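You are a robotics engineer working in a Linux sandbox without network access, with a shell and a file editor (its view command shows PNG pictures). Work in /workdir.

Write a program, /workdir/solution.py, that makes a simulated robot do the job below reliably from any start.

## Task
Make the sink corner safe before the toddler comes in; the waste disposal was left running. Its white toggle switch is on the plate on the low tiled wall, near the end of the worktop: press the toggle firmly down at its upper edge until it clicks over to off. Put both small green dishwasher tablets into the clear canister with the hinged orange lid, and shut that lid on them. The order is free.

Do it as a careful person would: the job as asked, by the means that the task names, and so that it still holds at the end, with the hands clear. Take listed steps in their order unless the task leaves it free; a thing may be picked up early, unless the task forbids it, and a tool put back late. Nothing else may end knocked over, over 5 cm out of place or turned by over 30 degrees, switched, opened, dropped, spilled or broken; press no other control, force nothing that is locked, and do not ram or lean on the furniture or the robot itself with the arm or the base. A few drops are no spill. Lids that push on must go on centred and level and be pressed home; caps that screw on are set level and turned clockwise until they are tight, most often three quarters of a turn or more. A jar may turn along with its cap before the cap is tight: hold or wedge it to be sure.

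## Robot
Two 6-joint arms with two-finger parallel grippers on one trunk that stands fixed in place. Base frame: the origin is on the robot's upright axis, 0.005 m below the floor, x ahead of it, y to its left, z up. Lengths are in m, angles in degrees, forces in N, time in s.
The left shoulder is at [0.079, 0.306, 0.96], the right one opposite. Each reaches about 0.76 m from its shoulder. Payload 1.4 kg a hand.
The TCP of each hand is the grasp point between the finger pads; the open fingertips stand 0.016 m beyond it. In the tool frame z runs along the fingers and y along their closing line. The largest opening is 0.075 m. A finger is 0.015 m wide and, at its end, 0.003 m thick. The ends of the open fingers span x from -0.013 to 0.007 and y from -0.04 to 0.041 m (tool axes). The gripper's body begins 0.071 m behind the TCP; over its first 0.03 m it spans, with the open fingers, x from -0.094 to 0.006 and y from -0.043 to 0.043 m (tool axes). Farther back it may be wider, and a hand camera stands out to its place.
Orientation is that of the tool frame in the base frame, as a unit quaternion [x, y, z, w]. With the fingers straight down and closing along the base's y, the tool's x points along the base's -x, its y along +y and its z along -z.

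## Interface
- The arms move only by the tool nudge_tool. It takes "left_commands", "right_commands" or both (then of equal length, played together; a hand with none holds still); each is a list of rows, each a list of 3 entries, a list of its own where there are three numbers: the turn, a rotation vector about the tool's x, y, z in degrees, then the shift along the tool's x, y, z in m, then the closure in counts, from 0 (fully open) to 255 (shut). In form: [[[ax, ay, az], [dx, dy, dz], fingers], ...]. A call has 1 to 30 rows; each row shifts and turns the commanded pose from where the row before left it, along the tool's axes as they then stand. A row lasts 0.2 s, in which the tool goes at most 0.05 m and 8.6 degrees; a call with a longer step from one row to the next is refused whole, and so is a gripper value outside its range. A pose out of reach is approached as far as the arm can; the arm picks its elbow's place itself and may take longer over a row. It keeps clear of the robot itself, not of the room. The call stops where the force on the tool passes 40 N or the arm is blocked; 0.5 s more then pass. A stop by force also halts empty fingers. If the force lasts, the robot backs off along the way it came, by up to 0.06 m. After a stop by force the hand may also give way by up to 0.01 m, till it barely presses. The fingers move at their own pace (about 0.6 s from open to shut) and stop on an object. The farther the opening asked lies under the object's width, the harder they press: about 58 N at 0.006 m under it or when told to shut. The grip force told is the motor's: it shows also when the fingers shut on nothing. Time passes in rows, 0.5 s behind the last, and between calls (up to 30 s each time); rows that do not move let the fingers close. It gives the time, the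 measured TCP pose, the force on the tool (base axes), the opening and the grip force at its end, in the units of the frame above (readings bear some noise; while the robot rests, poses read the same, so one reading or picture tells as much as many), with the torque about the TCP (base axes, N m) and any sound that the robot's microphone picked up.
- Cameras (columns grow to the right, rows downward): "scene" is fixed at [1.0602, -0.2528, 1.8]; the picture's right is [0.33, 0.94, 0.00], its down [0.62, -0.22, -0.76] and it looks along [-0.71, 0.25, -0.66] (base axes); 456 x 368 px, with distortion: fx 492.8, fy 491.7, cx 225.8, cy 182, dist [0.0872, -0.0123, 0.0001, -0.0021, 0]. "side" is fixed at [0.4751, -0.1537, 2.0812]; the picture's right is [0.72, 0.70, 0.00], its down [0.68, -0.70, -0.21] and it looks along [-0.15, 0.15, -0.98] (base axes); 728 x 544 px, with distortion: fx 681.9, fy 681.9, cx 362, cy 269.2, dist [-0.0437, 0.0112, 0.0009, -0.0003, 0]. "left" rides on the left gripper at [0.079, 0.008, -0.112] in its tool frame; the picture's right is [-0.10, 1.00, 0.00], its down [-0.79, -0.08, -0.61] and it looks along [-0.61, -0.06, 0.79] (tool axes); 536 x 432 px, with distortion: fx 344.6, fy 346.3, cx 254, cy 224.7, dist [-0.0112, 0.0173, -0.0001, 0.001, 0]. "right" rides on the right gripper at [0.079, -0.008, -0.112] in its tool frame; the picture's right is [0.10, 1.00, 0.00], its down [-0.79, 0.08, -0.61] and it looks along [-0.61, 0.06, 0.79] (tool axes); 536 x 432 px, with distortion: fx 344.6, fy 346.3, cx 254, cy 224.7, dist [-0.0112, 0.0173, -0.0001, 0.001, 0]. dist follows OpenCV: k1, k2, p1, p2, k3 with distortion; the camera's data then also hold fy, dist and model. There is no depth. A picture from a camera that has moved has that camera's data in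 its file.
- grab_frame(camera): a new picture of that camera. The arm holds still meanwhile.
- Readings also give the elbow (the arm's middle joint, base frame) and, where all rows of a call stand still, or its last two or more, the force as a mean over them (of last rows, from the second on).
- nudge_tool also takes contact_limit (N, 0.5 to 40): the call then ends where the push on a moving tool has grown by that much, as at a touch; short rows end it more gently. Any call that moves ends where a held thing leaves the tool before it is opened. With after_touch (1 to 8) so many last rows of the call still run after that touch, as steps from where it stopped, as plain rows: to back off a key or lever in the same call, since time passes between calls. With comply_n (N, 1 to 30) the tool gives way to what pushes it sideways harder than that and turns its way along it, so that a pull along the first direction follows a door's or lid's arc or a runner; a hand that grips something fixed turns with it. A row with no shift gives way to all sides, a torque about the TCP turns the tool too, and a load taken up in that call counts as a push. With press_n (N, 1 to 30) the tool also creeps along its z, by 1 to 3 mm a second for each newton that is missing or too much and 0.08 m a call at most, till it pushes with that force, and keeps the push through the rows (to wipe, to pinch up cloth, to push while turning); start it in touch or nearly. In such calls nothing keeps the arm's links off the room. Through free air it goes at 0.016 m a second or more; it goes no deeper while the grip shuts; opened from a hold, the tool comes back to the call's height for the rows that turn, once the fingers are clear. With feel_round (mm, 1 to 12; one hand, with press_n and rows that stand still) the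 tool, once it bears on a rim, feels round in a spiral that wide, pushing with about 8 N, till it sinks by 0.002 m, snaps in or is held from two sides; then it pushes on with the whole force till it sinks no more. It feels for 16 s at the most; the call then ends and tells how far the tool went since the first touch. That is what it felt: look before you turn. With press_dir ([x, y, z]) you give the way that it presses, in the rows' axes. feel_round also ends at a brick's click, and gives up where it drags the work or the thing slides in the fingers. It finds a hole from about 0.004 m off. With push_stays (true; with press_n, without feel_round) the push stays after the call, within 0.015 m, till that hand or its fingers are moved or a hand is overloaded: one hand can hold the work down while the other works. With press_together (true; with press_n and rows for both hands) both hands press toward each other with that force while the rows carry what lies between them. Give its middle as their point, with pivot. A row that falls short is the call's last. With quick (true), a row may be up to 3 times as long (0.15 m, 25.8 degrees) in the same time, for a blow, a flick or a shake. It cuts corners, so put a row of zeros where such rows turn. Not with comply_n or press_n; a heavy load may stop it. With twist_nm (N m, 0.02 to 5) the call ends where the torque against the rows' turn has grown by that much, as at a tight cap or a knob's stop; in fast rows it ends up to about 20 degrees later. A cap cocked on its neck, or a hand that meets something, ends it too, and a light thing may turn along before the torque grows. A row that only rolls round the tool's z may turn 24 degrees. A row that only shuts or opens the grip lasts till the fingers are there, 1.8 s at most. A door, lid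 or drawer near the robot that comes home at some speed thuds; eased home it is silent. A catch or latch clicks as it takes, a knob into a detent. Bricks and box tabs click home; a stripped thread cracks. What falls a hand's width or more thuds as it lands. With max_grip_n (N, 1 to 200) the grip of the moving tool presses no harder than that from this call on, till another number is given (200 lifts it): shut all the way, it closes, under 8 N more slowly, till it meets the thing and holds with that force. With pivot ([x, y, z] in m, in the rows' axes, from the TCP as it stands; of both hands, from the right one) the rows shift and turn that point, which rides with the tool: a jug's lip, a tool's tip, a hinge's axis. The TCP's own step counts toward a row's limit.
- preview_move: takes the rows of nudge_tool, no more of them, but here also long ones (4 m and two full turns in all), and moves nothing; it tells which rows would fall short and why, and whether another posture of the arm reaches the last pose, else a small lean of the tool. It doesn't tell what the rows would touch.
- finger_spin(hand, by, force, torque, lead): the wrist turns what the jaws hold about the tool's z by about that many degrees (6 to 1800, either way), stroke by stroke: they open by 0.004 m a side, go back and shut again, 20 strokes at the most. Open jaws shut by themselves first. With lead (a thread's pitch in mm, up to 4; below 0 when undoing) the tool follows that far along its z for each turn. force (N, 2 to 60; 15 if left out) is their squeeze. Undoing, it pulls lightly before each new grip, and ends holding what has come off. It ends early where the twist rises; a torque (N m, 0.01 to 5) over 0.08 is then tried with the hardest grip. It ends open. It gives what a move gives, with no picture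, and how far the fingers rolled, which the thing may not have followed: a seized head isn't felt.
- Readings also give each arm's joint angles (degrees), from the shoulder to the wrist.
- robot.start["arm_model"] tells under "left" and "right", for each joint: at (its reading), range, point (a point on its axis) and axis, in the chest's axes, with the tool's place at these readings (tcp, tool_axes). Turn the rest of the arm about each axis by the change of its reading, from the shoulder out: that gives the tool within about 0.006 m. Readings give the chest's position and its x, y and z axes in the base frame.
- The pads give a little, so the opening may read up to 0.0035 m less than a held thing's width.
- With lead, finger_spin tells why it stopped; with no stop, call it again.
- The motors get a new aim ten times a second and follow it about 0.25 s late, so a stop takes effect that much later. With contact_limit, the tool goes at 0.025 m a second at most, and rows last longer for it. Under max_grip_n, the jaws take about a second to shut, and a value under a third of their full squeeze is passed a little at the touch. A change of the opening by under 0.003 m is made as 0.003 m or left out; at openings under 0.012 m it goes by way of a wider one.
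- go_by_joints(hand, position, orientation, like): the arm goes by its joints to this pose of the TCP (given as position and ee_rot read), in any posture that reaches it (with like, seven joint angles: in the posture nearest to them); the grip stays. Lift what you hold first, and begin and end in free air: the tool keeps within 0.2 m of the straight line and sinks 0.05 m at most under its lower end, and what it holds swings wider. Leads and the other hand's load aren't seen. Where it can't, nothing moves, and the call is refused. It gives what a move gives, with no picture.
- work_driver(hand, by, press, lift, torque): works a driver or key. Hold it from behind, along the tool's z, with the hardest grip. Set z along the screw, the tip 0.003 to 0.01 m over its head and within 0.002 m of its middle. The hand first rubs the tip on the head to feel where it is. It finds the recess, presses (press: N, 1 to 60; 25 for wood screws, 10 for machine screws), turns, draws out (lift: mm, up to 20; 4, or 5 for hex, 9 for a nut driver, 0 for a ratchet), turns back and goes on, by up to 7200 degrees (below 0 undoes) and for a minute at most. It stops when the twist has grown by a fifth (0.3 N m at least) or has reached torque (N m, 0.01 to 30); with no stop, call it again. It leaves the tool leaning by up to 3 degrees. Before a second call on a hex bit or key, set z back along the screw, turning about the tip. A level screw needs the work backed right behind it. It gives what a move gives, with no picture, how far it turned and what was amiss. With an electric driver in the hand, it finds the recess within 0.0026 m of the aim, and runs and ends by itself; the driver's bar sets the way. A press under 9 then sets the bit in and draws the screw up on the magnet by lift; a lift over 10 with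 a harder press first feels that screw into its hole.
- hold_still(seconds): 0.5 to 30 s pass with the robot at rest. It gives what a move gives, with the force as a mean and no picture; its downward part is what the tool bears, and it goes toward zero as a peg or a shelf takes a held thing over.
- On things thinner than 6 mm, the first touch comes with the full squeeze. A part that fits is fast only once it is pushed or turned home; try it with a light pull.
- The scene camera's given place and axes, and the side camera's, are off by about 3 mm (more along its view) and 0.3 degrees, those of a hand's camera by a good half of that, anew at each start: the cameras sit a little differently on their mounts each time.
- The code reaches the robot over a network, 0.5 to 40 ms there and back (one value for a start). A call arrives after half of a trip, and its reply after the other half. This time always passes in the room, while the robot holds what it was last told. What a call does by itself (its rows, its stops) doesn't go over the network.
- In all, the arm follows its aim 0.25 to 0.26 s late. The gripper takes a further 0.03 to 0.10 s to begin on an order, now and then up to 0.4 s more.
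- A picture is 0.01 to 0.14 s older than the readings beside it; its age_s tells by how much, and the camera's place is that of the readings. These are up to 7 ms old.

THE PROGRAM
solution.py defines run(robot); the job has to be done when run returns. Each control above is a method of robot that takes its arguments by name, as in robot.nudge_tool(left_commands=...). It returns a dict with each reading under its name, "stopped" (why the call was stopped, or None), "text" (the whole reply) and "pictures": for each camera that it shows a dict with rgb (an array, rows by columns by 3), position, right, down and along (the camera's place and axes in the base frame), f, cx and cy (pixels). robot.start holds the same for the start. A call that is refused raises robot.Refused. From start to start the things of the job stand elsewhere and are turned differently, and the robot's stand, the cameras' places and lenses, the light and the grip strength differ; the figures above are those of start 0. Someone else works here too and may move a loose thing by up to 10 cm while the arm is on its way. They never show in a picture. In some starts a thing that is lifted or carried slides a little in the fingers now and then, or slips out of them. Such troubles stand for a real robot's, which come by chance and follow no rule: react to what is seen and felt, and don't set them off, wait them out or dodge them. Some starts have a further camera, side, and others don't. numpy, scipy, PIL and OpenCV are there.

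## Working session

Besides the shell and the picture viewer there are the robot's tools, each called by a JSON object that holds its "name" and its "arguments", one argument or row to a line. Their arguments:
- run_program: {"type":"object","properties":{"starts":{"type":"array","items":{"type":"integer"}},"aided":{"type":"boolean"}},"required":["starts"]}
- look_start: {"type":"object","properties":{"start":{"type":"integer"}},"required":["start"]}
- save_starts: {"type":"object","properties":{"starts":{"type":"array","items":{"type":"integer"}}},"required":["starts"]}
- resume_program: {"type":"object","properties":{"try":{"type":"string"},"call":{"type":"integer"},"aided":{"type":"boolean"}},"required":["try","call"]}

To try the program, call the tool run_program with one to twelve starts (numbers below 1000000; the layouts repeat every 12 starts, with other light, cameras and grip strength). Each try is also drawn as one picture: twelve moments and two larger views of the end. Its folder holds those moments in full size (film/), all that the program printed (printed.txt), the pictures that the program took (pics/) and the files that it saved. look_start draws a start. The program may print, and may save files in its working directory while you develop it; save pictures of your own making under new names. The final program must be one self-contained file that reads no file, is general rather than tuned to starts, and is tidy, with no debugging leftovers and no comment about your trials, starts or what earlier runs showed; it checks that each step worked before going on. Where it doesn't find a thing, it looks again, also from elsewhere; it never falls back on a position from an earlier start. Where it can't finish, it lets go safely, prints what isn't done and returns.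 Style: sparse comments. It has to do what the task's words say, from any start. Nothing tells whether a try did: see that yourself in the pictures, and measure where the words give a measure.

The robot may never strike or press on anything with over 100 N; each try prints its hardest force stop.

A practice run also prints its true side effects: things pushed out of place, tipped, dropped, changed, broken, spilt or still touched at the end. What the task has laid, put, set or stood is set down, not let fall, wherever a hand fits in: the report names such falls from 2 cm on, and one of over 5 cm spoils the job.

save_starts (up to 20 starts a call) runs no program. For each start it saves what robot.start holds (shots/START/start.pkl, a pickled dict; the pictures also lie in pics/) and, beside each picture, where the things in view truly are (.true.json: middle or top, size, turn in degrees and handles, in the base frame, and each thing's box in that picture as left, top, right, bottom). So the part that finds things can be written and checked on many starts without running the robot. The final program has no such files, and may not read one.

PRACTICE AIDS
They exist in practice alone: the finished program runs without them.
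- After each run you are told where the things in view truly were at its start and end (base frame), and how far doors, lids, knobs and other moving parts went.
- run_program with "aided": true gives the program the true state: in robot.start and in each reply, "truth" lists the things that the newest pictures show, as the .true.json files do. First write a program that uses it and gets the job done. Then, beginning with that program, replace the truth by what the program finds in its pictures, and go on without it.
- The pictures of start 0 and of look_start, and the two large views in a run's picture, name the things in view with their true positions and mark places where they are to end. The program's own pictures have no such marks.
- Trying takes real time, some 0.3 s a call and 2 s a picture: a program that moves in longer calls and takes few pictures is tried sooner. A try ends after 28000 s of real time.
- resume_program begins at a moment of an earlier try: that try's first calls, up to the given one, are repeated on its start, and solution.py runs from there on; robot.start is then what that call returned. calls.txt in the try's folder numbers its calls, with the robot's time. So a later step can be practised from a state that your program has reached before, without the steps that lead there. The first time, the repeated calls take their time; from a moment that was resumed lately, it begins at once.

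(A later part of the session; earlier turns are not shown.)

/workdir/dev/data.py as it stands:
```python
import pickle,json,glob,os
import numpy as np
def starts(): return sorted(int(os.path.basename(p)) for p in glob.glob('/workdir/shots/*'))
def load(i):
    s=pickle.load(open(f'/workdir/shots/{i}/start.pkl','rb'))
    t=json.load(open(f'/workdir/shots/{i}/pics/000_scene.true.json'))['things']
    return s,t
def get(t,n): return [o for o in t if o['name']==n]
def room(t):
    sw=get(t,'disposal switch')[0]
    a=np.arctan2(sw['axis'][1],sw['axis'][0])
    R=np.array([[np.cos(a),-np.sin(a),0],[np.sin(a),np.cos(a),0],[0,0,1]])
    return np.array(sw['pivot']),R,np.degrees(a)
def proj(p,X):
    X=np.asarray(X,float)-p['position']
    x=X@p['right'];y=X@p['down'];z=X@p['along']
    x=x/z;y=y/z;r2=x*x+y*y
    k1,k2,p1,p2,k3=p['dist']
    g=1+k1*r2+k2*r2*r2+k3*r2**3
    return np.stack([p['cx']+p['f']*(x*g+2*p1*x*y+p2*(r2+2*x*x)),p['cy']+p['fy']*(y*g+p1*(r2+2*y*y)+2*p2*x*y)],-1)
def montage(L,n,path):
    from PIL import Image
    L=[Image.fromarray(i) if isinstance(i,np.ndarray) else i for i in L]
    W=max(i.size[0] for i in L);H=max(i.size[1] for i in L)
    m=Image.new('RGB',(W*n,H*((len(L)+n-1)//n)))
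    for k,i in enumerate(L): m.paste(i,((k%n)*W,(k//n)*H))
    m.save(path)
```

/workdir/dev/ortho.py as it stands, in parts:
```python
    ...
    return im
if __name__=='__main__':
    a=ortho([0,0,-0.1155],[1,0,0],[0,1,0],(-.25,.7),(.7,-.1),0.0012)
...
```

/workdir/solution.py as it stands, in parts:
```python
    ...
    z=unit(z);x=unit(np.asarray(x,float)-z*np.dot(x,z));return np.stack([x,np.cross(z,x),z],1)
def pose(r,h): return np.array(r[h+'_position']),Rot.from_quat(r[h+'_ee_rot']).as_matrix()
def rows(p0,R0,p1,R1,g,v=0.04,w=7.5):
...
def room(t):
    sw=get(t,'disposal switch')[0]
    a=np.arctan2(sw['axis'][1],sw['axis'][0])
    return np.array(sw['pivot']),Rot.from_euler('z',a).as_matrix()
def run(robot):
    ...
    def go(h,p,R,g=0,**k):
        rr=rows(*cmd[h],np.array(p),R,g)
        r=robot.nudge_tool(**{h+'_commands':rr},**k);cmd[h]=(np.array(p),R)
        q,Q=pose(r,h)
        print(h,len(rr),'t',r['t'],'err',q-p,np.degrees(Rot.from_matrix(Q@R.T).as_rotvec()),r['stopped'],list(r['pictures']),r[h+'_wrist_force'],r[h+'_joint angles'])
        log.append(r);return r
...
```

View /workdir/pics/z.png

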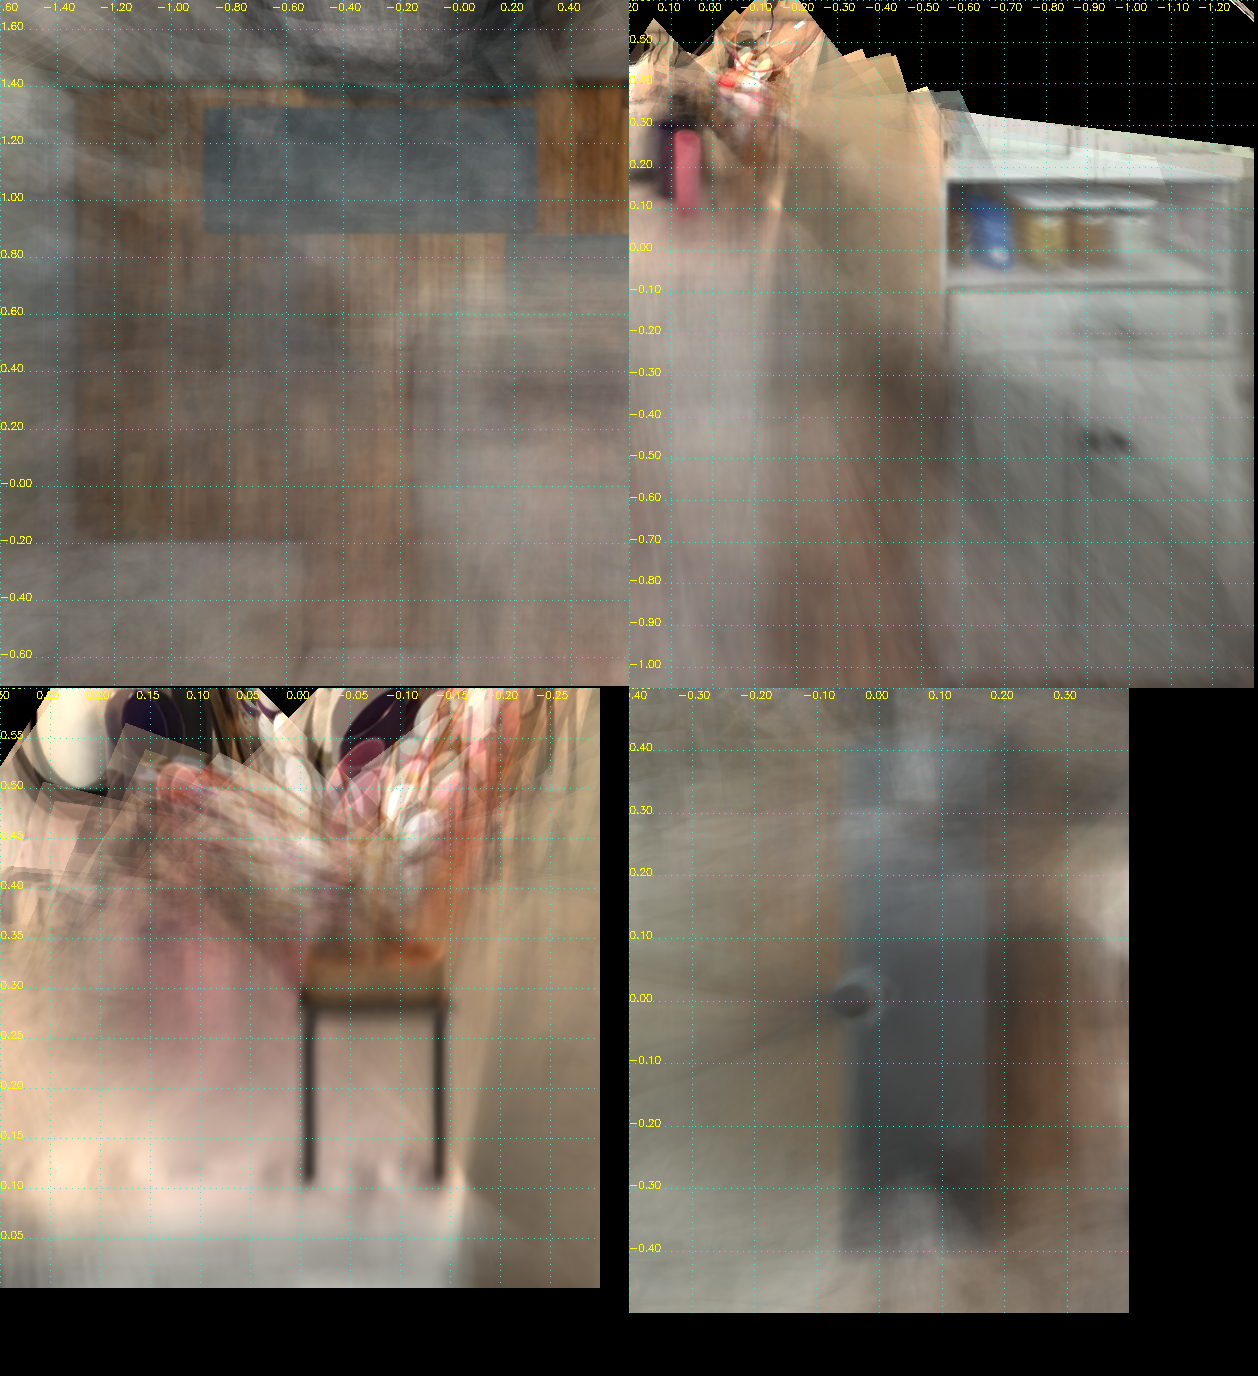

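View /workdir/pics/y.png

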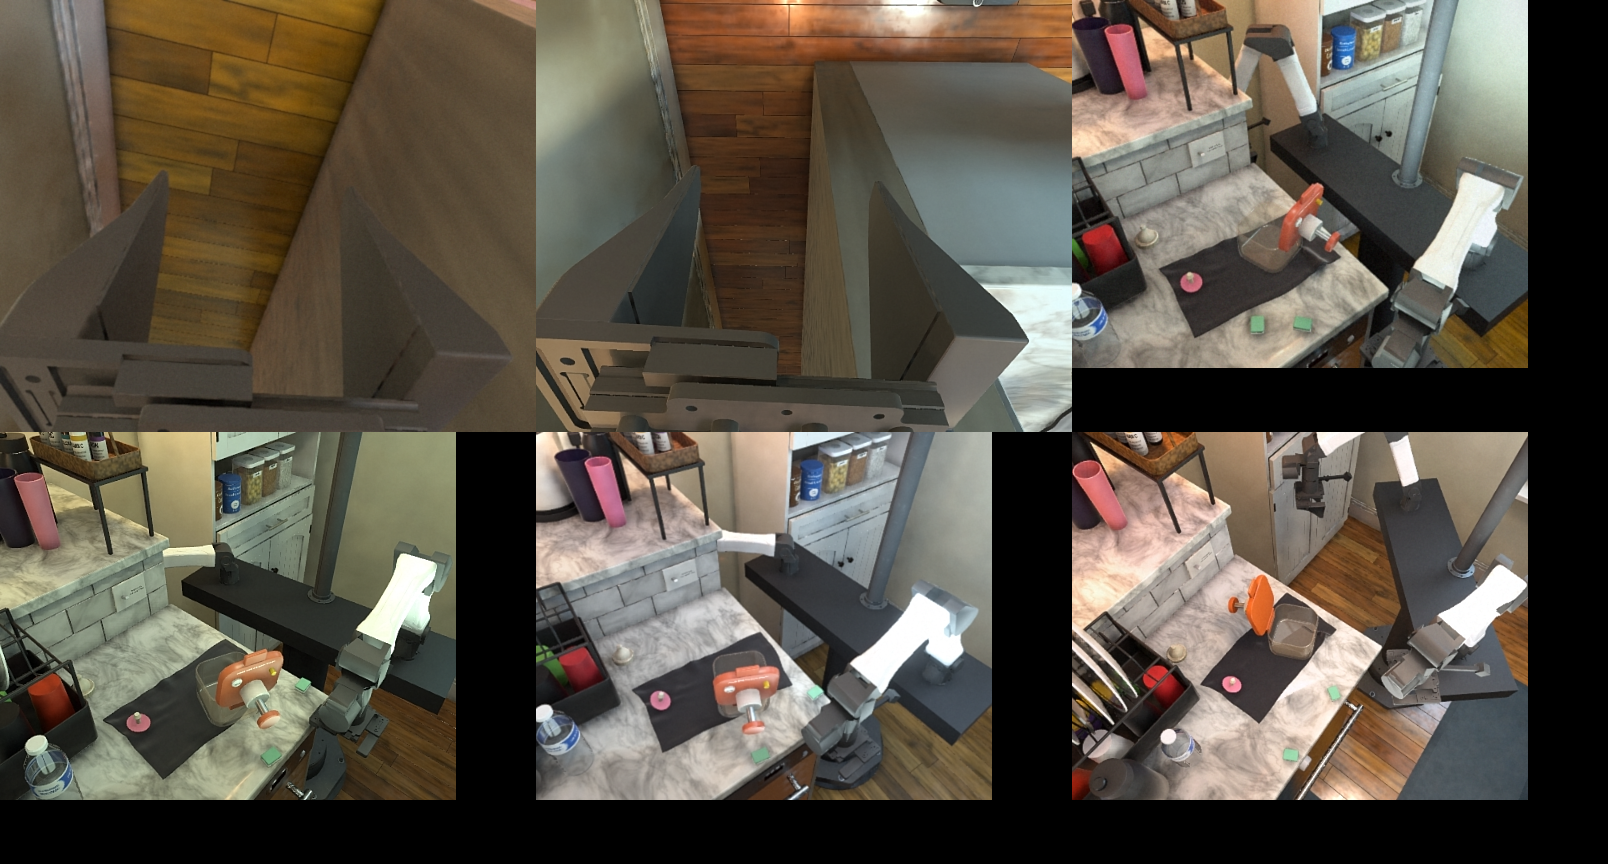

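```bash
cd /workdir; mkdir -p src; cat > dev/core0.py <<'E'
import pickle
import numpy as np
import cv2
from scipy.spatial.transform import Rotation as Rot
np.set_printoptions(precision=4,suppress=True,linewidth=200)
HANDS=('left','right')
def unit(v):
    v=np.asarray(v,float);return v/np.linalg.norm(v,axis=-1,keepdims=True)
def frame(z,x):
    z=unit(z);x=np.asarray(x,float);x=unit(x-z*(x*z).sum(-1,keepdims=True));z=np.broadcast_to(z,x.shape)
    return np.stack([x,np.cross(z,x),z],-1)
def turn(axis,a):
    a=np.asarray(a,float);R=np.zeros(a.shape+(3,3));i,j=(axis+1)%3,(axis+2)%3
    R[...,axis,axis]=1;R[...,i,i]=R[...,j,j]=np.cos(a);R[...,j,i]=np.sin(a);R[...,i,j]=-np.sin(a);return R
def place(p,R=np.eye(3)):
    p=np.asarray(p,float);T=np.zeros(np.broadcast_shapes(p.shape[:-1],R.shape[:-2])+(4,4));T[...,:3,:3]=R;T[...,:3,3]=p;T[...,3,3]=1;return T
def apply(T,P):
    P=np.asarray(P,float)
    if P.ndim==1: return T[...,:3,:3]@P+T[...,:3,3]
    return P@np.swapaxes(T[...,:3,:3],-1,-2)+T[...,None,:3,3]
inv=np.linalg.inv
def rod(a,b,r,n): return np.c_[np.linspace(a,b,n),np.full(n,r)]
LO=np.radians([-148,-88,16,-88,-88,-118]);HI=np.radians([148,118,175,88,88,118])
BODY=[rod([0,0,.08],[0,0,.264],.05,4),np.r_[rod([-.06,0,.03],[-.06,0,.245],.045,5)],np.array([[-.03,0,.07,.045]]),
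 np.r_[rod([-.044,0,-.16],[-.044,0,-.1],.055,2),rod([0,0,-.14],[.079,0,-.112],.02,3),rod([-.02,.04,-.06],[0,.04,0.005],.015,3),rod([-.02,-.04,-.06],[0,-.04,0.005],.015,3)]]
class Arm:
    def __init__(s,hand):
        s.hand=hand;s.sign=-1 if hand=='left' else 1;s.base=np.array([.06,-.3*s.sign,.96])
    def read(s,r):
        j=r[s.hand+'_joint angles'];return np.radians([s.sign*j[0],j[1],j[3],j[4],s.sign*(j[5]-90),s.sign*j[6]])
    def frames(s,q):
        q=np.asarray(q)
        A=place(s.base,turn(2,q[...,0]))@place([.02,0,0],turn(1,q[...,1]))
        B=A@place([0,0,.264],turn(1,q[...,2]));C=B@place([-.06,0,.245],turn(1,q[...,3]))
        return A,B,C,C@place([0,0,.074],turn(0,q[...,4])@turn(2,q[...,5]))@place([.044,0,.1663])
    def fk(s,q): return s.frames(q)[3]
    def ik(s,T):
        w=apply(T,[-.044,0,-.1663])-s.base;psi=np.arctan2(w[...,1],w[...,0]);M=turn(2,-psi)@T[...,:3,:3]
        b=np.arcsin(np.clip(-M[...,1,2],-1,1));t=np.arctan2(M[...,0,2],M[...,2,2]);c=np.arctan2(M[...,1,0],M[...,1,1])
        r=np.hypot(w[...,0],w[...,1])-.02-.074*np.sin(t);h=w[...,2]-.074*np.cos(t);L1,L2=.264,np.hypot(.06,.245)
        e=np.arccos(np.clip((r*r+h*h-L1*L1-L2*L2)/(2*L1*L2),-1,1));a2=np.arctan2(r,h)-np.arctan2(L2*np.sin(e),L1+L2*np.cos(e));a3=e+np.arctan2(.06,.245)
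        return np.stack([psi,a2,a3,(t-a2-a3+np.pi)%(2*np.pi)-np.pi,b,c],-1)
    def spheres(s,q): return np.concatenate([apply(T,b[:,:3]) for T,b in zip(s.frames(q),BODY)],-2),np.concatenate([b[:,3] for b in BODY])
def slack(q): return np.minimum(q-LO,HI-q).min(-1)
ROOM=np.array([[[-.165,-.01,-1.1],[2,.548,-.1155]],[[-.155,-.125,-1.1],[2,-.005,.1]],[[-.165,-.6,.075],[2,.013,.11]],[[-.16,-.6,.1],[.01,-.02,.55]],
 [[-2,-.7,-1.1],[-.53,-.17,1]],[[-2,-1,-1.1],[2,-.54,1]],[[.255,0,-.2],[1,.36,.15]],[[-.13,.5,-.36],[.5,.62,-.27]]])
SELF=np.array([[[-.06,-.42,.84],[.175,.42,.9]],[[-.07,-.03,.9],[0,.03,1.7]],[[-.1,-.1,0],[.1,.1,.9]]])
def boxes(P,B):
    d=np.abs(P[...,None,:]-B.mean(1))-(B[:,1]-B[:,0])/2
    return (np.linalg.norm(np.maximum(d,0),axis=-1)+np.minimum(d.max(-1),0)).min(-1)
def get(t,n): return [o for o in t if o['name']==n]
class Bot:
    def __init__(s,robot):
        s.robot=robot;s.r=robot.start;s.arm={h:Arm(h) for h in HANDS};s.cmd={h:s.pose(h) for h in HANDS};s.grip={h:0 for h in HANDS};s.log=[]
        t=s.r['truth'];sw=get(t,'disposal switch')[0];s.room=place(sw['pivot'],turn(2,np.arctan2(sw['axis'][1],sw['axis'][0])))
        c=get(t,'vacuum canister')[0];s.can=place(c['centre'],turn(2,np.radians(c['yaw'])));s.rng=np.random.default_rng(0);s.truth=t
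    def pose(s,h): return place(s.r[h+'_position'],Rot.from_quat(s.r[h+'_ee_rot']).as_matrix())
    def clear(s,h,q):
        P,r=s.arm[h].spheres(q);o=s.arm['left' if h=='right' else 'right'];Q,ro=o.spheres(o.read(s.r))
        d=np.minimum(boxes(apply(inv(s.room),P),ROOM),boxes(P,SELF))
        d=np.minimum(d,boxes(apply(inv(s.can),P),np.array([[[-.065,-.067,-.05],[.065,.067,.045]],[[-.067,.06,.04],[.067,.17,.19]]])))
        return (np.minimum(d,(np.linalg.norm(P[...,None,:]-Q,axis=-1)-ro).min(-1))-r).min(-1)
    def plan(s,h,a,b,m=.02):
        ca,cb=s.clear(h,a),s.clear(h,b)
        def ok(u,v):
            q=np.linspace(u,v,int(np.abs(u-v).max()/.04)+2)
            need=np.minimum(m,np.minimum(ca-.003+.03*np.abs(q-a).max(1),cb-.003+.03*np.abs(q-b).max(1)))
            return (s.clear(h,q)>=need).all()
        if ok(a,b): return [a,b]
        A,B=[(a,None)],[(b,None)]
        for it in range(4000):
            X,Y=(A,B) if it%2 else (B,A)
            q=s.rng.uniform(LO,HI);i=np.argmin([np.abs(n[0]-q)@[1,1,1,.5,.4,.2] for n in X]);d=q-X[i][0];q=X[i][0]+d*min(1,.5/np.abs(d).max())
            if not ok(X[i][0],q): continue
            X.append((q,i));j=np.argmin([np.abs(n[0]-q)@[1,1,1,.5,.4,.2] for n in Y])
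            if ok(q,Y[j][0]):
                def back(T,i):
                    o=[]
                    while i is not None: o.append(T[i][0]);i=T[i][1]
                    return o
                P=back(X,len(X)-1)[::-1]+back(Y,j)
                if X is B: P=P[::-1]
                for k in range(100):
                    i,j=sorted(s.rng.integers(0,len(P)-1,2))
                    if i==j: continue
                    u=P[i]+(P[i+1]-P[i])*s.rng.random();v=P[j]+(P[j+1]-P[j])*s.rng.random()
                    if ok(u,v): P=P[:i+1]+[u,v]+P[j+1:]
                return P
        raise RuntimeError('no path')
    def send(s,h,Ts,**k):
        for i in range(0,len(Ts),30):
            rows=[]
            for T in Ts[i:i+30]:
                D=inv(s.cmd[h])@T;rows.append([np.degrees(Rot.from_matrix(D[:3,:3]).as_rotvec()).tolist(),D[:3,3].tolist(),s.grip[h]]);s.cmd[h]=T
            s.r=s.robot.nudge_tool(**{h+'_commands':rows},**k)
            E=s.pose(h);ex={k:v for k,v in s.r.items() if 'reach' in k or 'sound' in k or 'heard' in k}
            print(h[0],len(rows),'t',s.r['t'],'err',(1000*(E-T)[:3,3]).round(1),'dq',np.degrees(s.arm[h].read(s.r)-s.arm[h].ik(T)).round(1),s.r[h+'_wrist_force'],s.r['stopped'] or '',ex or '')
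            if s.r['stopped']: s.cmd[h]=E;return False
        return True
    def go(s,h,b,v=.03):
        A=s.arm[h];P=s.plan(h,A.ik(s.cmd[h]),b)
        q=np.concatenate([np.linspace(u,w,40) for u,w in zip(P,P[1:])]);T=A.fk(q)
        c=np.r_[0,np.cumsum(np.maximum.reduce([np.linalg.norm(np.diff(T[:,:3,3],axis=0),axis=1)/v,Rot.from_matrix((inv(T[:-1])@T[1:])[:,:3,:3]).magnitude()/(v*3),np.abs(np.diff(q,axis=0)).max(1)/(v*3)])+1e-9)]
        n=int(np.ceil(c[-1]))+2;w=np.minimum(1,np.minimum(np.arange(1,n+1),np.arange(n,0,-1))/3);u=np.cumsum(w)/w.sum()*c[-1]
        return s.send(h,list(A.fk(np.stack([np.interp(u,c,q[:,i]) for i in range(6)],1))))
    def snap(s,c,tag=''):
        r=s.robot.grab_frame(camera=c);s.truth=r['truth'];s.log.append(dict(cam=c,tag=tag,pic=r['pictures'][c],r={k:v for k,v in s.r.items() if k!='pictures'},truth=r['truth']));return r['pictures'][c]
    def view(s,h,target,src,dist,m=.03):
        A=s.arm[h];n=6000;g=s.rng
        d=unit(unit(src)+g.normal(size=(n,3))*g.random((n,1))*.5);c=target+d*dist*g.uniform(.9,1.2,(n,1))
        R=frame(-d,g.normal(size=(n,3)))@turn(1,np.radians(22));T=place(c,R)@place([-.079,0,.112]);q=A.ik(T)
        k=slack(q)>.08;q=q[k];sc=d[k]@unit(src)-.02*np.abs(q[:,5]);sc[s.clear(h,q)<m]=-9
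        if not len(sc) or sc.max()<-5: print('no view');return False
        s.go(h,q[sc.argmax()]);s.send(h,[s.cmd[h]]);return True
E
cat dev/core0.py > solution.py; cat >> solution.py <<'E'
def run(robot):
    b=Bot(robot)
    try:
        home=np.radians([0,-35,135,30,0,0])
        b.go('left',home);b.go('right',home);b.snap('left');b.snap('right');b.snap('scene');b.snap('side')
        q=np.radians([25,-25,115,0,0,0]);b.go('right',q)
        T=b.pose('right');b.view('left',apply(T,[-.02,0,-.1]),T[:3,1],.33);b.snap('left','hand')
        q[5]=np.pi/2;b.go('right',q);b.snap('left','hand');b.grip['right']=255;b.send('right',[b.cmd['right']]);b.snap('left','hand')
        q[5]=-np.pi/2;b.go('right',q);b.snap('left','hand');b.snap('right','hand');b.grip['right']=0;b.send('right',[b.cmd['right']]);b.snap('left','hand')
        b.go('left',home)
        for src,d in [([-.5,1,.6],.22),([-1,.7,.3],.2),([-.2,1,.2],.25),([-.6,.6,1],.22)]:
            if b.view('right',b.room[:3,3],b.room[:3,:3]@src,d): b.snap('right','switch')
        c=apply(b.can,[0,.05,.08])
        for src,d in [([0,-1,.3],.3),([1,0,.3],.27),([0,-.3,1],.25)]:
            if b.view('right',c,b.can[:3,:3]@src,d): b.snap('right','can')
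        b.go('right',home)
        for src,d in [([-1,0,.2],.25),([-1,.7,.5],.25),([-1,-1,.7],.25)]:
            if b.view('left',c,b.can[:3,:3]@src,d): b.snap('left','can')
    finally:
        pickle.dump(b.log,open('log.pkl','wb'))
E
```

```text
(no output)
```

{"name": "run_program", "arguments": {
  "starts": [4],
  "aided": true
}}

```text
start 4: the program ran to its end; ended at 115 s after 57 calls; force stops 0; side effects: none; picture: runs/006_start4/film.png
truly, at the start (base frame, m): disposal switch middle [0.524, -0.352, 1.035], turned to 40.0 degrees (shut 0.0, open 40.0); dishwasher tablet middle [0.673, 0.091, 0.924], turned -138.0 degrees; vacuum canister middle [0.47, -0.026, 0.966], turned -90.0 degrees; dishwasher tablet middle [0.458, 0.11, 0.924], turned 164.0 degrees; vacuum canister lid middle [0.561, -0.027, 1.073], turned to 100.0 degrees (shut 0.0, open 100.0); dishwasher start button middle [0.486, 0.176, 0.792], slid to -0.0 (shut 0.0, open 0.002); drying mat middle [0.538, -0.049, 0.919], its own corners [[0.723, -0.165, 0.921], [0.727, 0.036, 0.921], [0.405, 0.065, 0.919], [0.349, -0.125, 0.907]], 95% lying open; vacuum canister release button middle [0.574, -0.064, 1.1], slid to -0.0 (shut 0.0, open 0.004); vacuum indicator peg middle [0.577, 0.008, 1.101], slid to -0.0 (shut 0.0, open 0.01); pacifier middle [0.688, -0.084, 0.941], turned 88.0 degrees; vacuum canister pump middle [0.632, -0.028, 1.045], slid to -0.0 (shut 0.0, open 0.03); bottle nipple middle [0.734, -0.278, 0.944], turned 86.0 degrees
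truly, at the end (base frame, m): disposal switch middle [0.524, -0.352, 1.035], turned to 40.0 degrees (shut 0.0, open 40.0); dishwasher tablet middle [0.673, 0.091, 0.924], turned -138.0 degrees; vacuum canister middle [0.47, -0.026, 0.966], turned -90.0 degrees; dishwasher tablet middle [0.458, 0.11, 0.924], turned 164.0 degrees; vacuum canister lid middle [0.561, -0.027, 1.073], turned to 100.0 degrees (shut 0.0, open 100.0); vacuum indicator peg middle [0.577, 0.008, 1.101], slid to -0.0 (shut 0.0, open 0.01); vacuum canister release button middle [0.574, -0.064, 1.1], slid to -0.0 (shut 0.0, open 0.004); vacuum canister pump middle [0.632, -0.028, 1.045], slid to -0.0 (shut 0.0, open 0.03); drying mat middle [0.538, -0.049, 0.919], its own corners [[0.723, -0.165, 0.921], [0.727, 0.036, 0.921], [0.405, 0.065, 0.919], [0.349, -0.125, 0.907]], 95% lying open; pacifier middle [0.688, -0.084, 0.941], turned 88.0 degrees; shelf riser middle [0.438, -0.514, 1.231], turned 86.0 degrees; pill bottle middle [0.429, -0.471, 1.366], turned 102.0 degrees; travel tumbler middle [0.577, -0.543, 1.226], turned 86.0 degrees; medicine basket middle [0.438, -0.514, 1.393], turned 86.0 degrees; bottle nipple middle [0.734, -0.278, 0.944], turned 86.0 degrees; pill bottle middle [0.475, -0.474, 1.374], turned 107.0 degrees
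truly, parts that move: disposal switch turns from 0 (shut) to 40 (open) degrees: 40 at the start, 40 to 40 on the way, 40 at the end; vacuum canister lid turns from 0 (shut) to 100 (open) degrees: 100 at the start, 100 to 100 on the way, 100 at the end; dishwasher start button slides from 0 (shut) to 2 (open) mm: -0 at the start, -0 to -0 on the way, -0 at the end; vacuum canister release button slides from 0 (shut) to 4 (open) mm: -0 at the start, -0 to -0 on the way, -0 at the end; vacuum indicator peg slides from 0 (shut) to 10 (open) mm: -0 at the start, -0 to -0 on the way, -0 at the end; vacuum canister pump slides from 0 (shut) to 30 (open) mm: -0 at the start, -0 to -0 on the way, -0 at the end
  0.3 -0.2] dq [ 0.   0.1 -0.3  0.3  0.   0.4] [0.7, 0.7, 2.5]  
r 1 t 29.5 err [0.2 0.4 0.2] dq [ 0.   0.1 -0.3  0.3  0.   0.1] [0.5, -0.4, -0.7]  
l 16 t 33.3 err [ 1.5 -1.6  1. ] dq [-0.1  0.6 -0.6  0.3  0.3  0.1] [2.7, -1.4, 3.9]  
r 30 t 39.9 err [-0.7  3.5  1.1] dq [ 0.4 -0.3  0.1 -0.2 -0.1 -0.2] [-4.2, -1.5, -3.5]  
r 8 t 42.0 err [-0.4  4.   1.7] dq [ 0.4 -0.3 -0.  -0.1 -0.4 -0.2] [-1.6, 0.6, -0.1]  
r 1 t 42.8 err [-0.4  4.1  1.7] dq [ 0.4 -0.3 -0.  -0.1 -0.4 -0.2] [-1.1, 0.5, -1.4]  
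r 23 t 48.2 err [-1.3 -1.1  0.6] dq [-0.3 -0.  -0.7  1.2 -0.7  1.2] [-2.1, -3.5, -0.6]  
r 1 t 48.9 err [-1.5 -1.   0.3] dq [-0.2  0.1 -0.7  1.4 -0.7  1.3] [-2.8, -4.0, -1.5]  
r 25 t 54.5 err [ 1.7  2.1 -3.7] dq [ 0.4  0.9 -0.2  0.1  0.6 -0.1] [1.9, 2.0, 0.4]  
r 1 t 55.2 err [ 1.7  2.1 -3.7] dq [ 0.4  0.8 -0.2  0.1  0.6 -0.1] [1.2, 2.3, 0.4]  
r 30 t 62.0 err [-0.8 -0.8  1.1] dq [-0.2 -0.2 -0.4  0.4 -0.5  0.3] [-5.4, -4.6, -3.8]  
r 9 t 64.3 err [-1.6 -0.4  0.1] dq [-0.1  0.1 -0.5  0.9 -0.5  0.8] [-3.7, -3.5, -3.0]  
r 1 t 65.1 err [-1.7 -0.4  0.1] dq [-0.1  0.1 -0.5  0.9 -0.5  0.8] [-2.9, -3.2, -2.1]  
r 16 t 68.9 err [ 1.5 -0.3  0.8] dq [-0.3  0.4 -1.4  0.7 -0.9 -0.4] [1.2, 3.6, 0.9]  
r 1 t 69.7 err [ 1.6 -0.3  0.7] dq [-0.3  0.4 -1.4  0.7 -0.9 -0.5] [1.2, -0.9, -0.1]  
r 25 t 75.4 err [-0.3  0.8  2.6] dq [ 0.2 -0.1 -0.4 -0.   0.4  0.3] [-7.1, 2.5, -3.6]  
r 1 t 76.1 err [-0.3  0.9  2.7] dq [ 0.2 -0.2 -0.4 -0.   0.4  0.3] [-1.6, 1.3, -1.2]  
r 24 t 81.7 err [ 0.5 -1.2  2.6] dq [-0.3  0.3 -1.4  0.8 -0.4  0.5] [-5.2, -8.8, -7.5]  
r 1 t 82.5 err [ 0.5 -1.2  3. ] dq [-0.3  0.4 -1.6  0.8 -0.4  0.5] [-2.7, -5.7, -3.4]  
r 30 t 89.1 err [-1.1  0.5  1.6] dq [ 0.3  0.2 -0.7  1.   0.3  0. ] [0.4, 1.3, -0.4]  
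r 4 t 90.5 err [-0.5  0.7  1.8] dq [ 0.6  0.1 -0.5  0.7  0.8  0. ] [2.1, 1.4, 2.5]  
l 22 t 95.6 err [1.4 3.7 3.6] dq [ 0.3  0.1 -1.3  0.7 -0.6 -0.1] [1.6, -0.2, 1.3]  
l 1 t 96.3 err [1.3 3.5 3.4] dq [ 0.2  0.1 -1.3  0.7 -0.6 -0.1] [-3.0, 0.3, -1.7]  
l 30 t 103.0 err [ 0.1 -1.   1. ] dq [-0.1  0.2 -1.   0.4 -0.6  0.3] [1.6, -0.3, 0.9]  
l 11 t 105.7 err [-0.1 -2.3 -0.8] dq [-0.2  0.1 -0.3 -0.1 -0.5  0.1] [4.2, 1.6, 1.3]  
l 1 t 106.4 err [-0.1 -2.4 -1. ] dq [-0.2  0.1 -0.3 -0.1 -0.5  0.1] [1.7, 1.3, 1.6]  
l 30 t 113.2 err [ 2.1  1.1 -6.5] dq [ 0.3  0.8  0.2  0.1  0.2 -0.2] [9.7, -1.8, 5.1]  
l 3 t 114.5 err [ 2.7 -0.6 -6.1] dq [ 0.3  1.1 -0.4  0.3  0.5 -0.2] [8.7, -3.5, 5.6]  
l 1 t 115.2 err [ 2.7 -0.5 -6.1] dq [ 0.3  1.1 -0.4  0.3  0.5 -0.2] [4.3, -0.7, 0.9]
```

```bash
cd /workdir; python3 -c "
import sys;sys.path.insert(0,'dev')
from data import *
L=pickle.load(open('runs/006_start4/log.pkl','rb'))
print([(i,l['cam'],l['tag']) for i,l in enumerate(L)])
montage([l['pic']['rgb'] for l in L if l['tag']=='hand']+[L[0]['pic']['rgb'],L[1]['pic']['rgb']],4,'pics/z.png')
montage([l['pic']['rgb'] for l in L if l['tag'] in('switch','can')],4,'pics/y.png')
"
```

```text
[(0, 'left', ''), (1, 'right', ''), (2, 'scene', ''), (3, 'side', ''), (4, 'left', 'hand'), (5, 'left', 'hand'), (6, 'left', 'hand'), (7, 'left', 'hand'), (8, 'right', 'hand'), (9, 'left', 'hand'), (10, 'right', 'switch'), (11, 'right', 'switch'), (12, 'right', 'switch'), (13, 'right', 'switch'), (14, 'right', 'can'), (15, 'right', 'can'), (16, 'right', 'can'), (17, 'left', 'can'), (18, 'left', 'can'), (19, 'left', 'can')]
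```

View /workdir/pics/z.png

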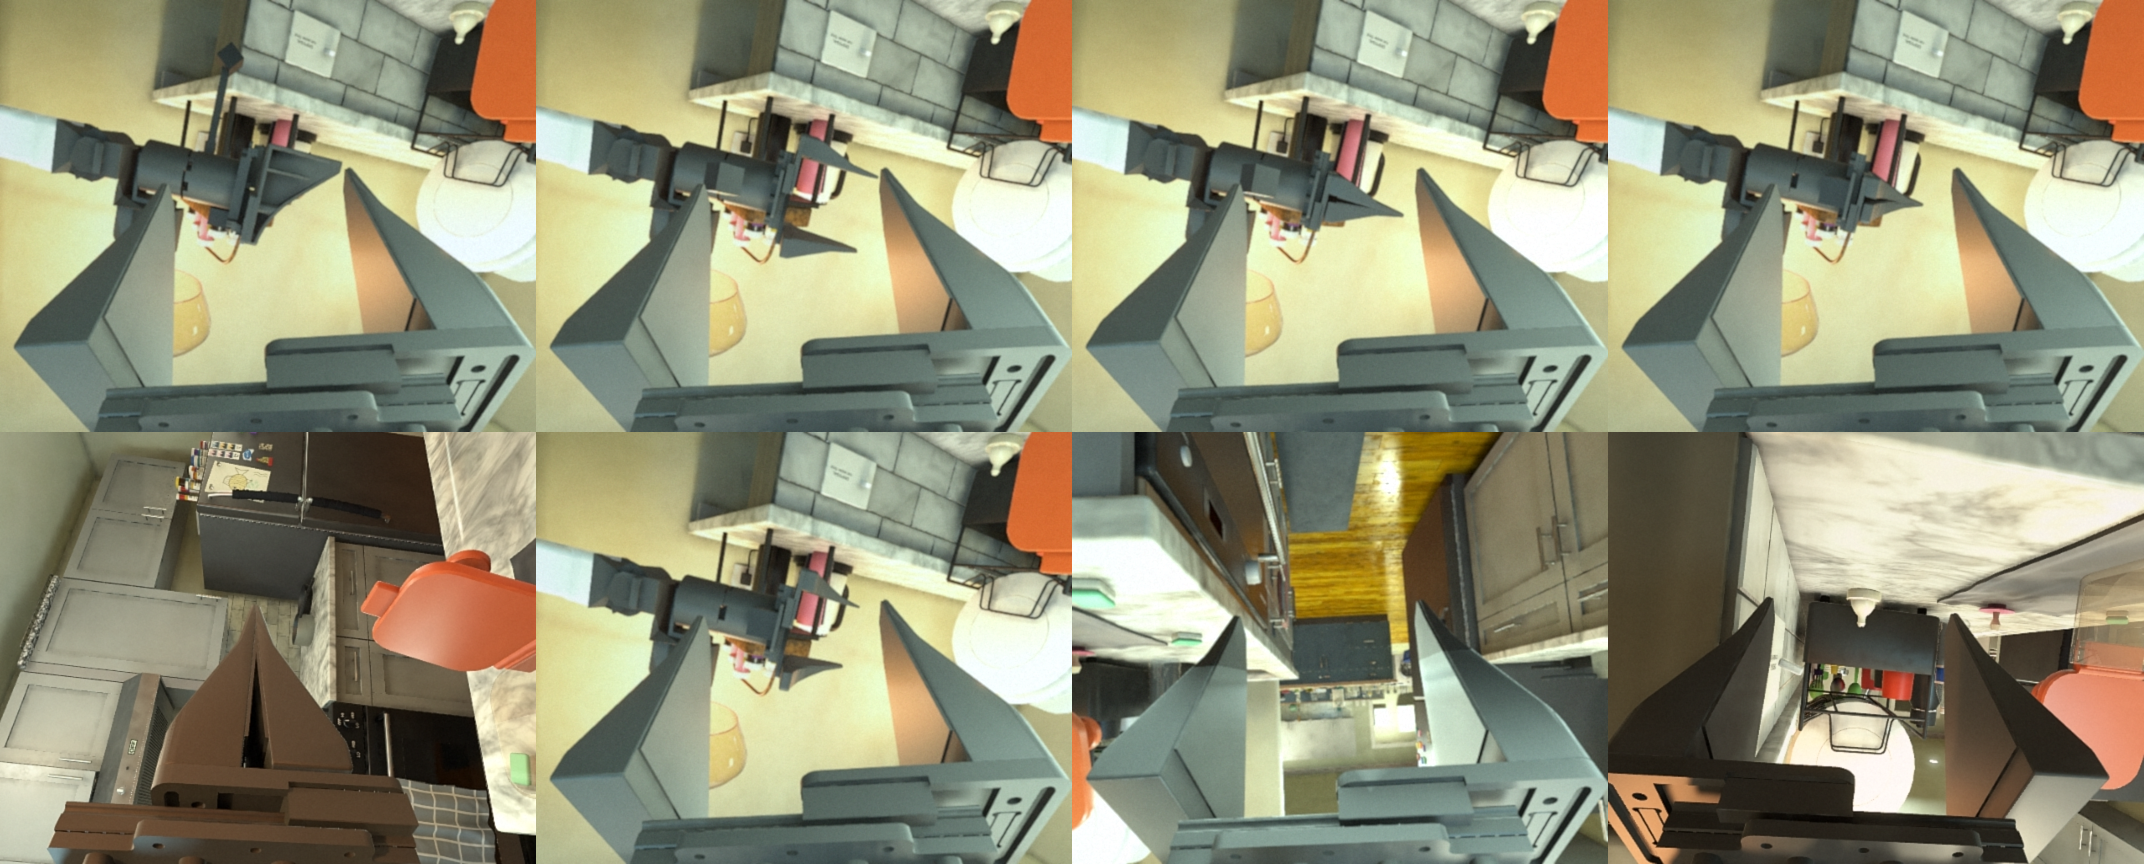

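View /workdir/pics/y.png

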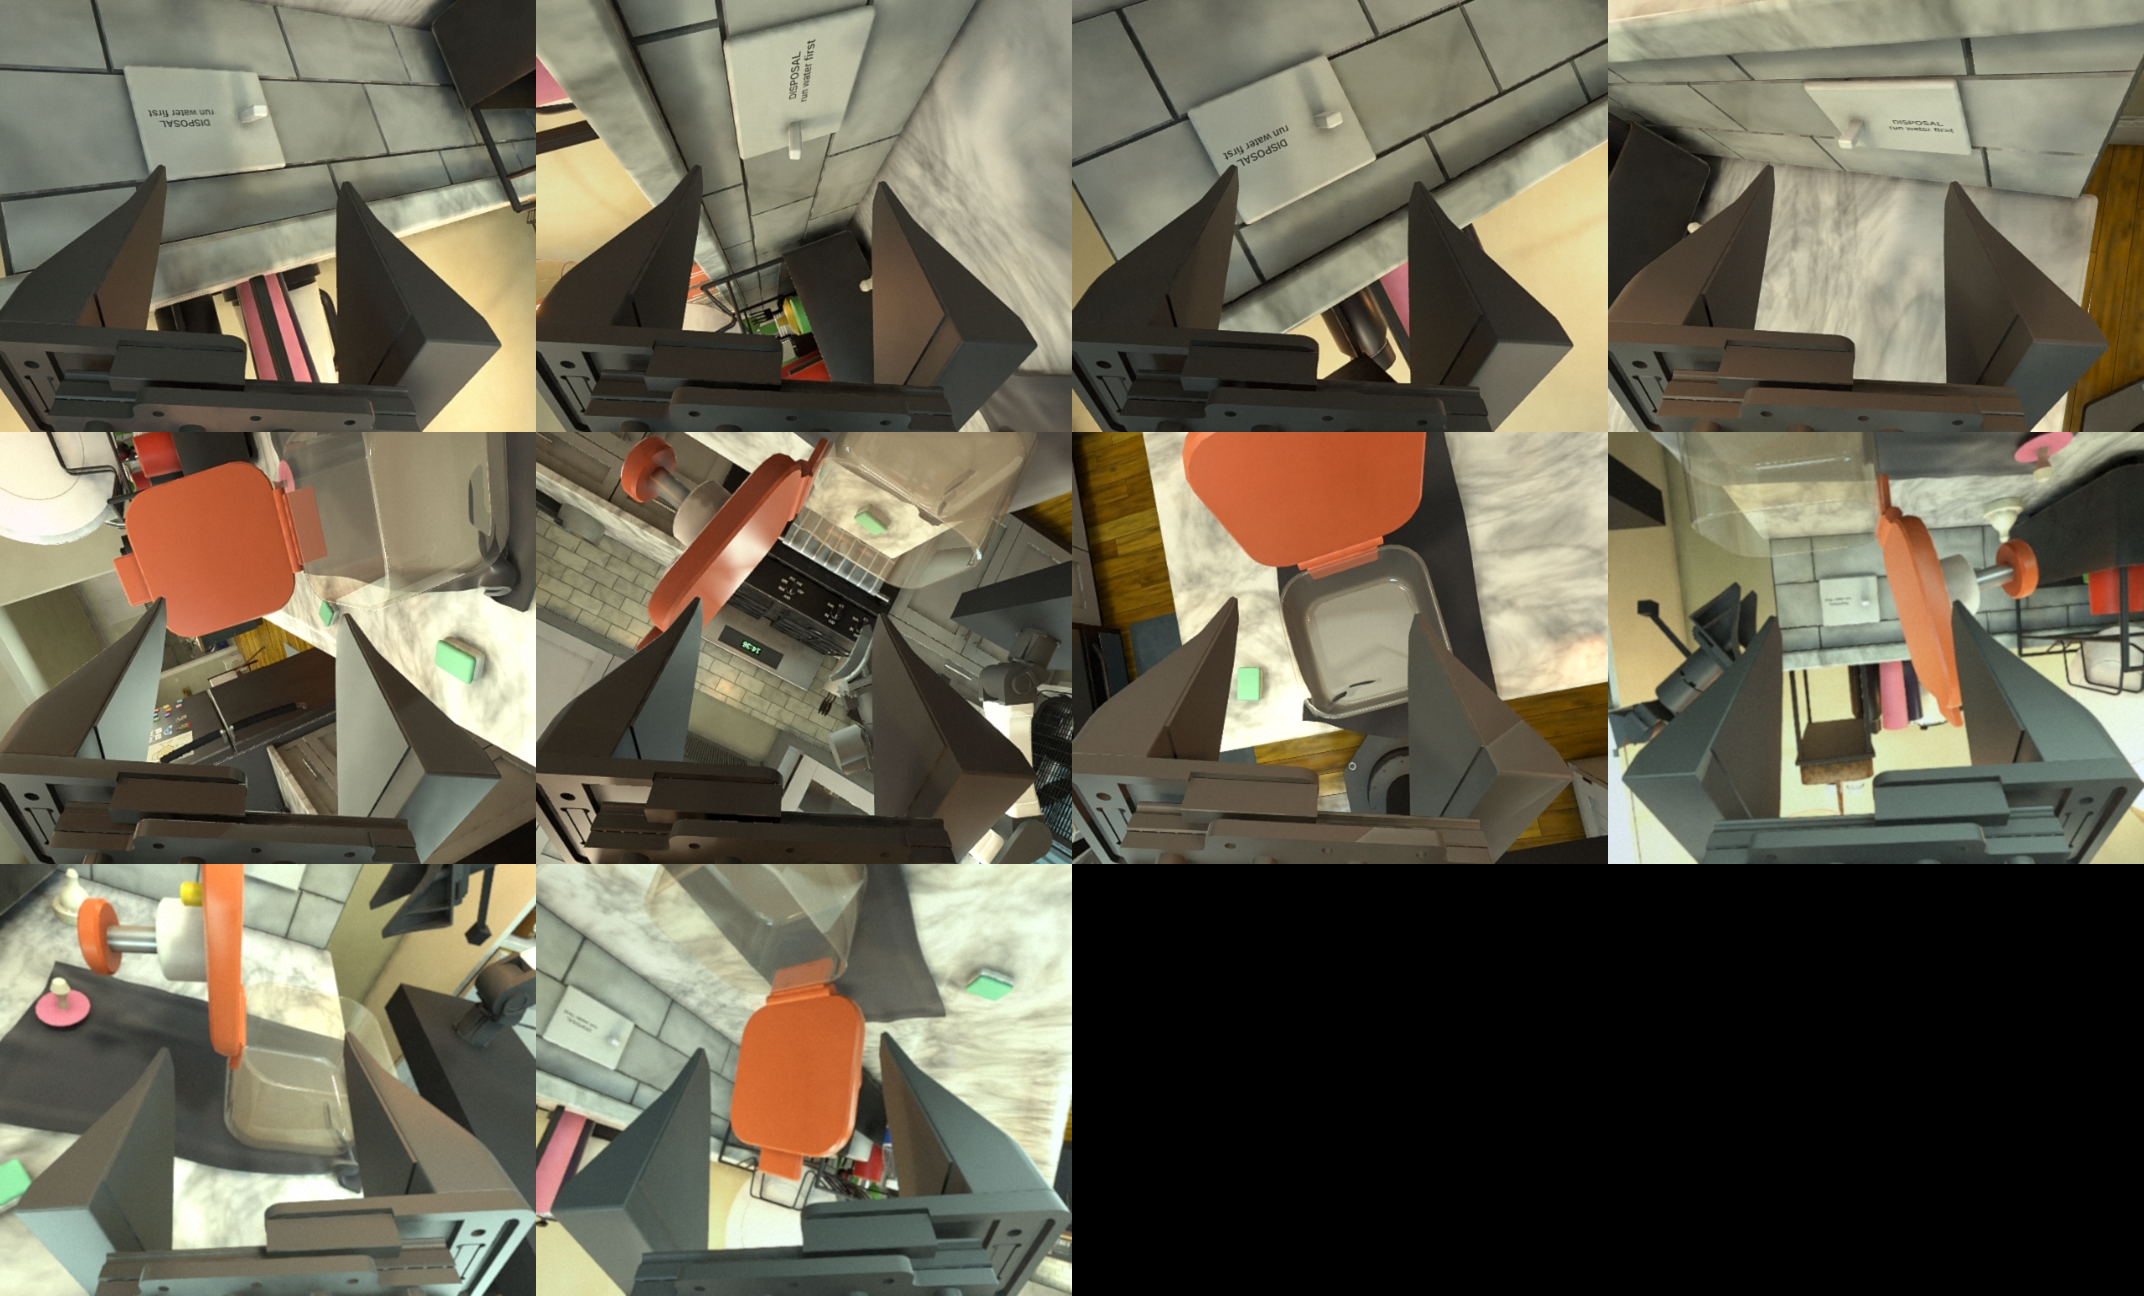

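```bash
cd /workdir/dev; cat > wall.py <<'E'
from core0 import *
from data import proj,montage
from scipy.optimize import least_squares
L=pickle.load(open('../runs/006_start4/log.pkl','rb'))
sw=get(L[10]['truth'],'disposal switch')[0];W=place(sw['pivot'],turn(2,np.arctan2(sw['axis'][1],sw['axis'][0])))
def camT(p):
    u,_,v=np.linalg.svd(np.stack([p['right'],p['down'],p['along']],1));return place(p['position'],u@v)
def withT(p,T): return dict(p,position=T[:3,3],right=T[:3,0],down=T[:3,1],along=T[:3,2])
def tw(x): return place(x[:3],Rot.from_rotvec(x[3:]).as_matrix())
if __name__=='__main__':
  pts={10:[(125,66),(257,72),(286,167),(149,180)],11:[(874-536,6),(841-536,137),(743-536,158),(727-536,38)],12:[(1188-1072,107),(1325-1072,55),(1376-1072,158),(1247-1072,224)],13:[(1970-1608,154),(1843-1608,147),(1805-1608,85),(1960-1608,82)]}
  C=np.array([[-.078,-.002,-.04],[.022,-.002,-.04],[.022,-.002,.04],[-.078,-.002,.04]])
  ims=[]
  for k,uv in pts.items():
    p=L[k]['pic'];T0=inv(W)@camT(p)
    r=least_squares(lambda x:np.r_[(proj(withT(p,T0@tw(x)),C)-uv).ravel(),x[:3]/.01],np.zeros(6))
    T=T0@tw(r.x);print(k,r.fun[:8].round(1),(T-T0)[:3,3],np.degrees(r.x[3:]))
    us=np.arange(.16,-.18,-.0004);vs=np.arange(.12,-.13,-.0004)
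    P=np.stack(np.broadcast_arrays(us[None],-.007,vs[:,None]),-1)
    P[(P[...,0]>-.079)&(P[...,0]<.023)&(abs(P[...,2])<.041),1]=-.002
    uv=proj(withT(p,T),P).astype(np.float32);im=cv2.remap(p['rgb'],uv[...,0],uv[...,1],cv2.INTER_CUBIC)
    for x in np.arange(-.2,.2,.025):
        a=int(round((.16-x)/.0004));b=int(round((.12-x)/.0004))
        if 0<=a<len(us): im[::6,a]=(0,255,255);cv2.putText(im,'%.3f'%x,(a-14,10),0,.35,(255,0,0))
        if 0<=b<len(vs): im[b,::6]=(0,255,255);cv2.putText(im,'%.3f'%x,(0,b),0,.35,(255,0,0))
    ims.append(im)
  montage(ims,2,'../pics/z.png')
E
python3 wall.py
```

```text
10 [-0.7 -0.1  0.7  0.4 -0.4 -0.3  0.4  0.1] [-0.0013  0.0076  0.008 ] [-1.2312 -0.8108  0.1765]
11 [ 0.5  1.7  0.2 -2.7  0.2  2.  -0.7 -1.2] [-0.0019  0.0239  0.0018] [ 3.5383 -2.7864 -0.8798]
12 [-0.5  0.9  0.3 -0.6  0.2  0.9  0.1 -1.1] [-0.0171  0.0054  0.0058] [-0.0587  2.3024  1.1467]
13 [-2.6  0.1  3.7  0.1 -2.3 -0.2  1.3  0. ] [0.0082 0.0175 0.007 ] [1.756  3.2928 1.3637]
```

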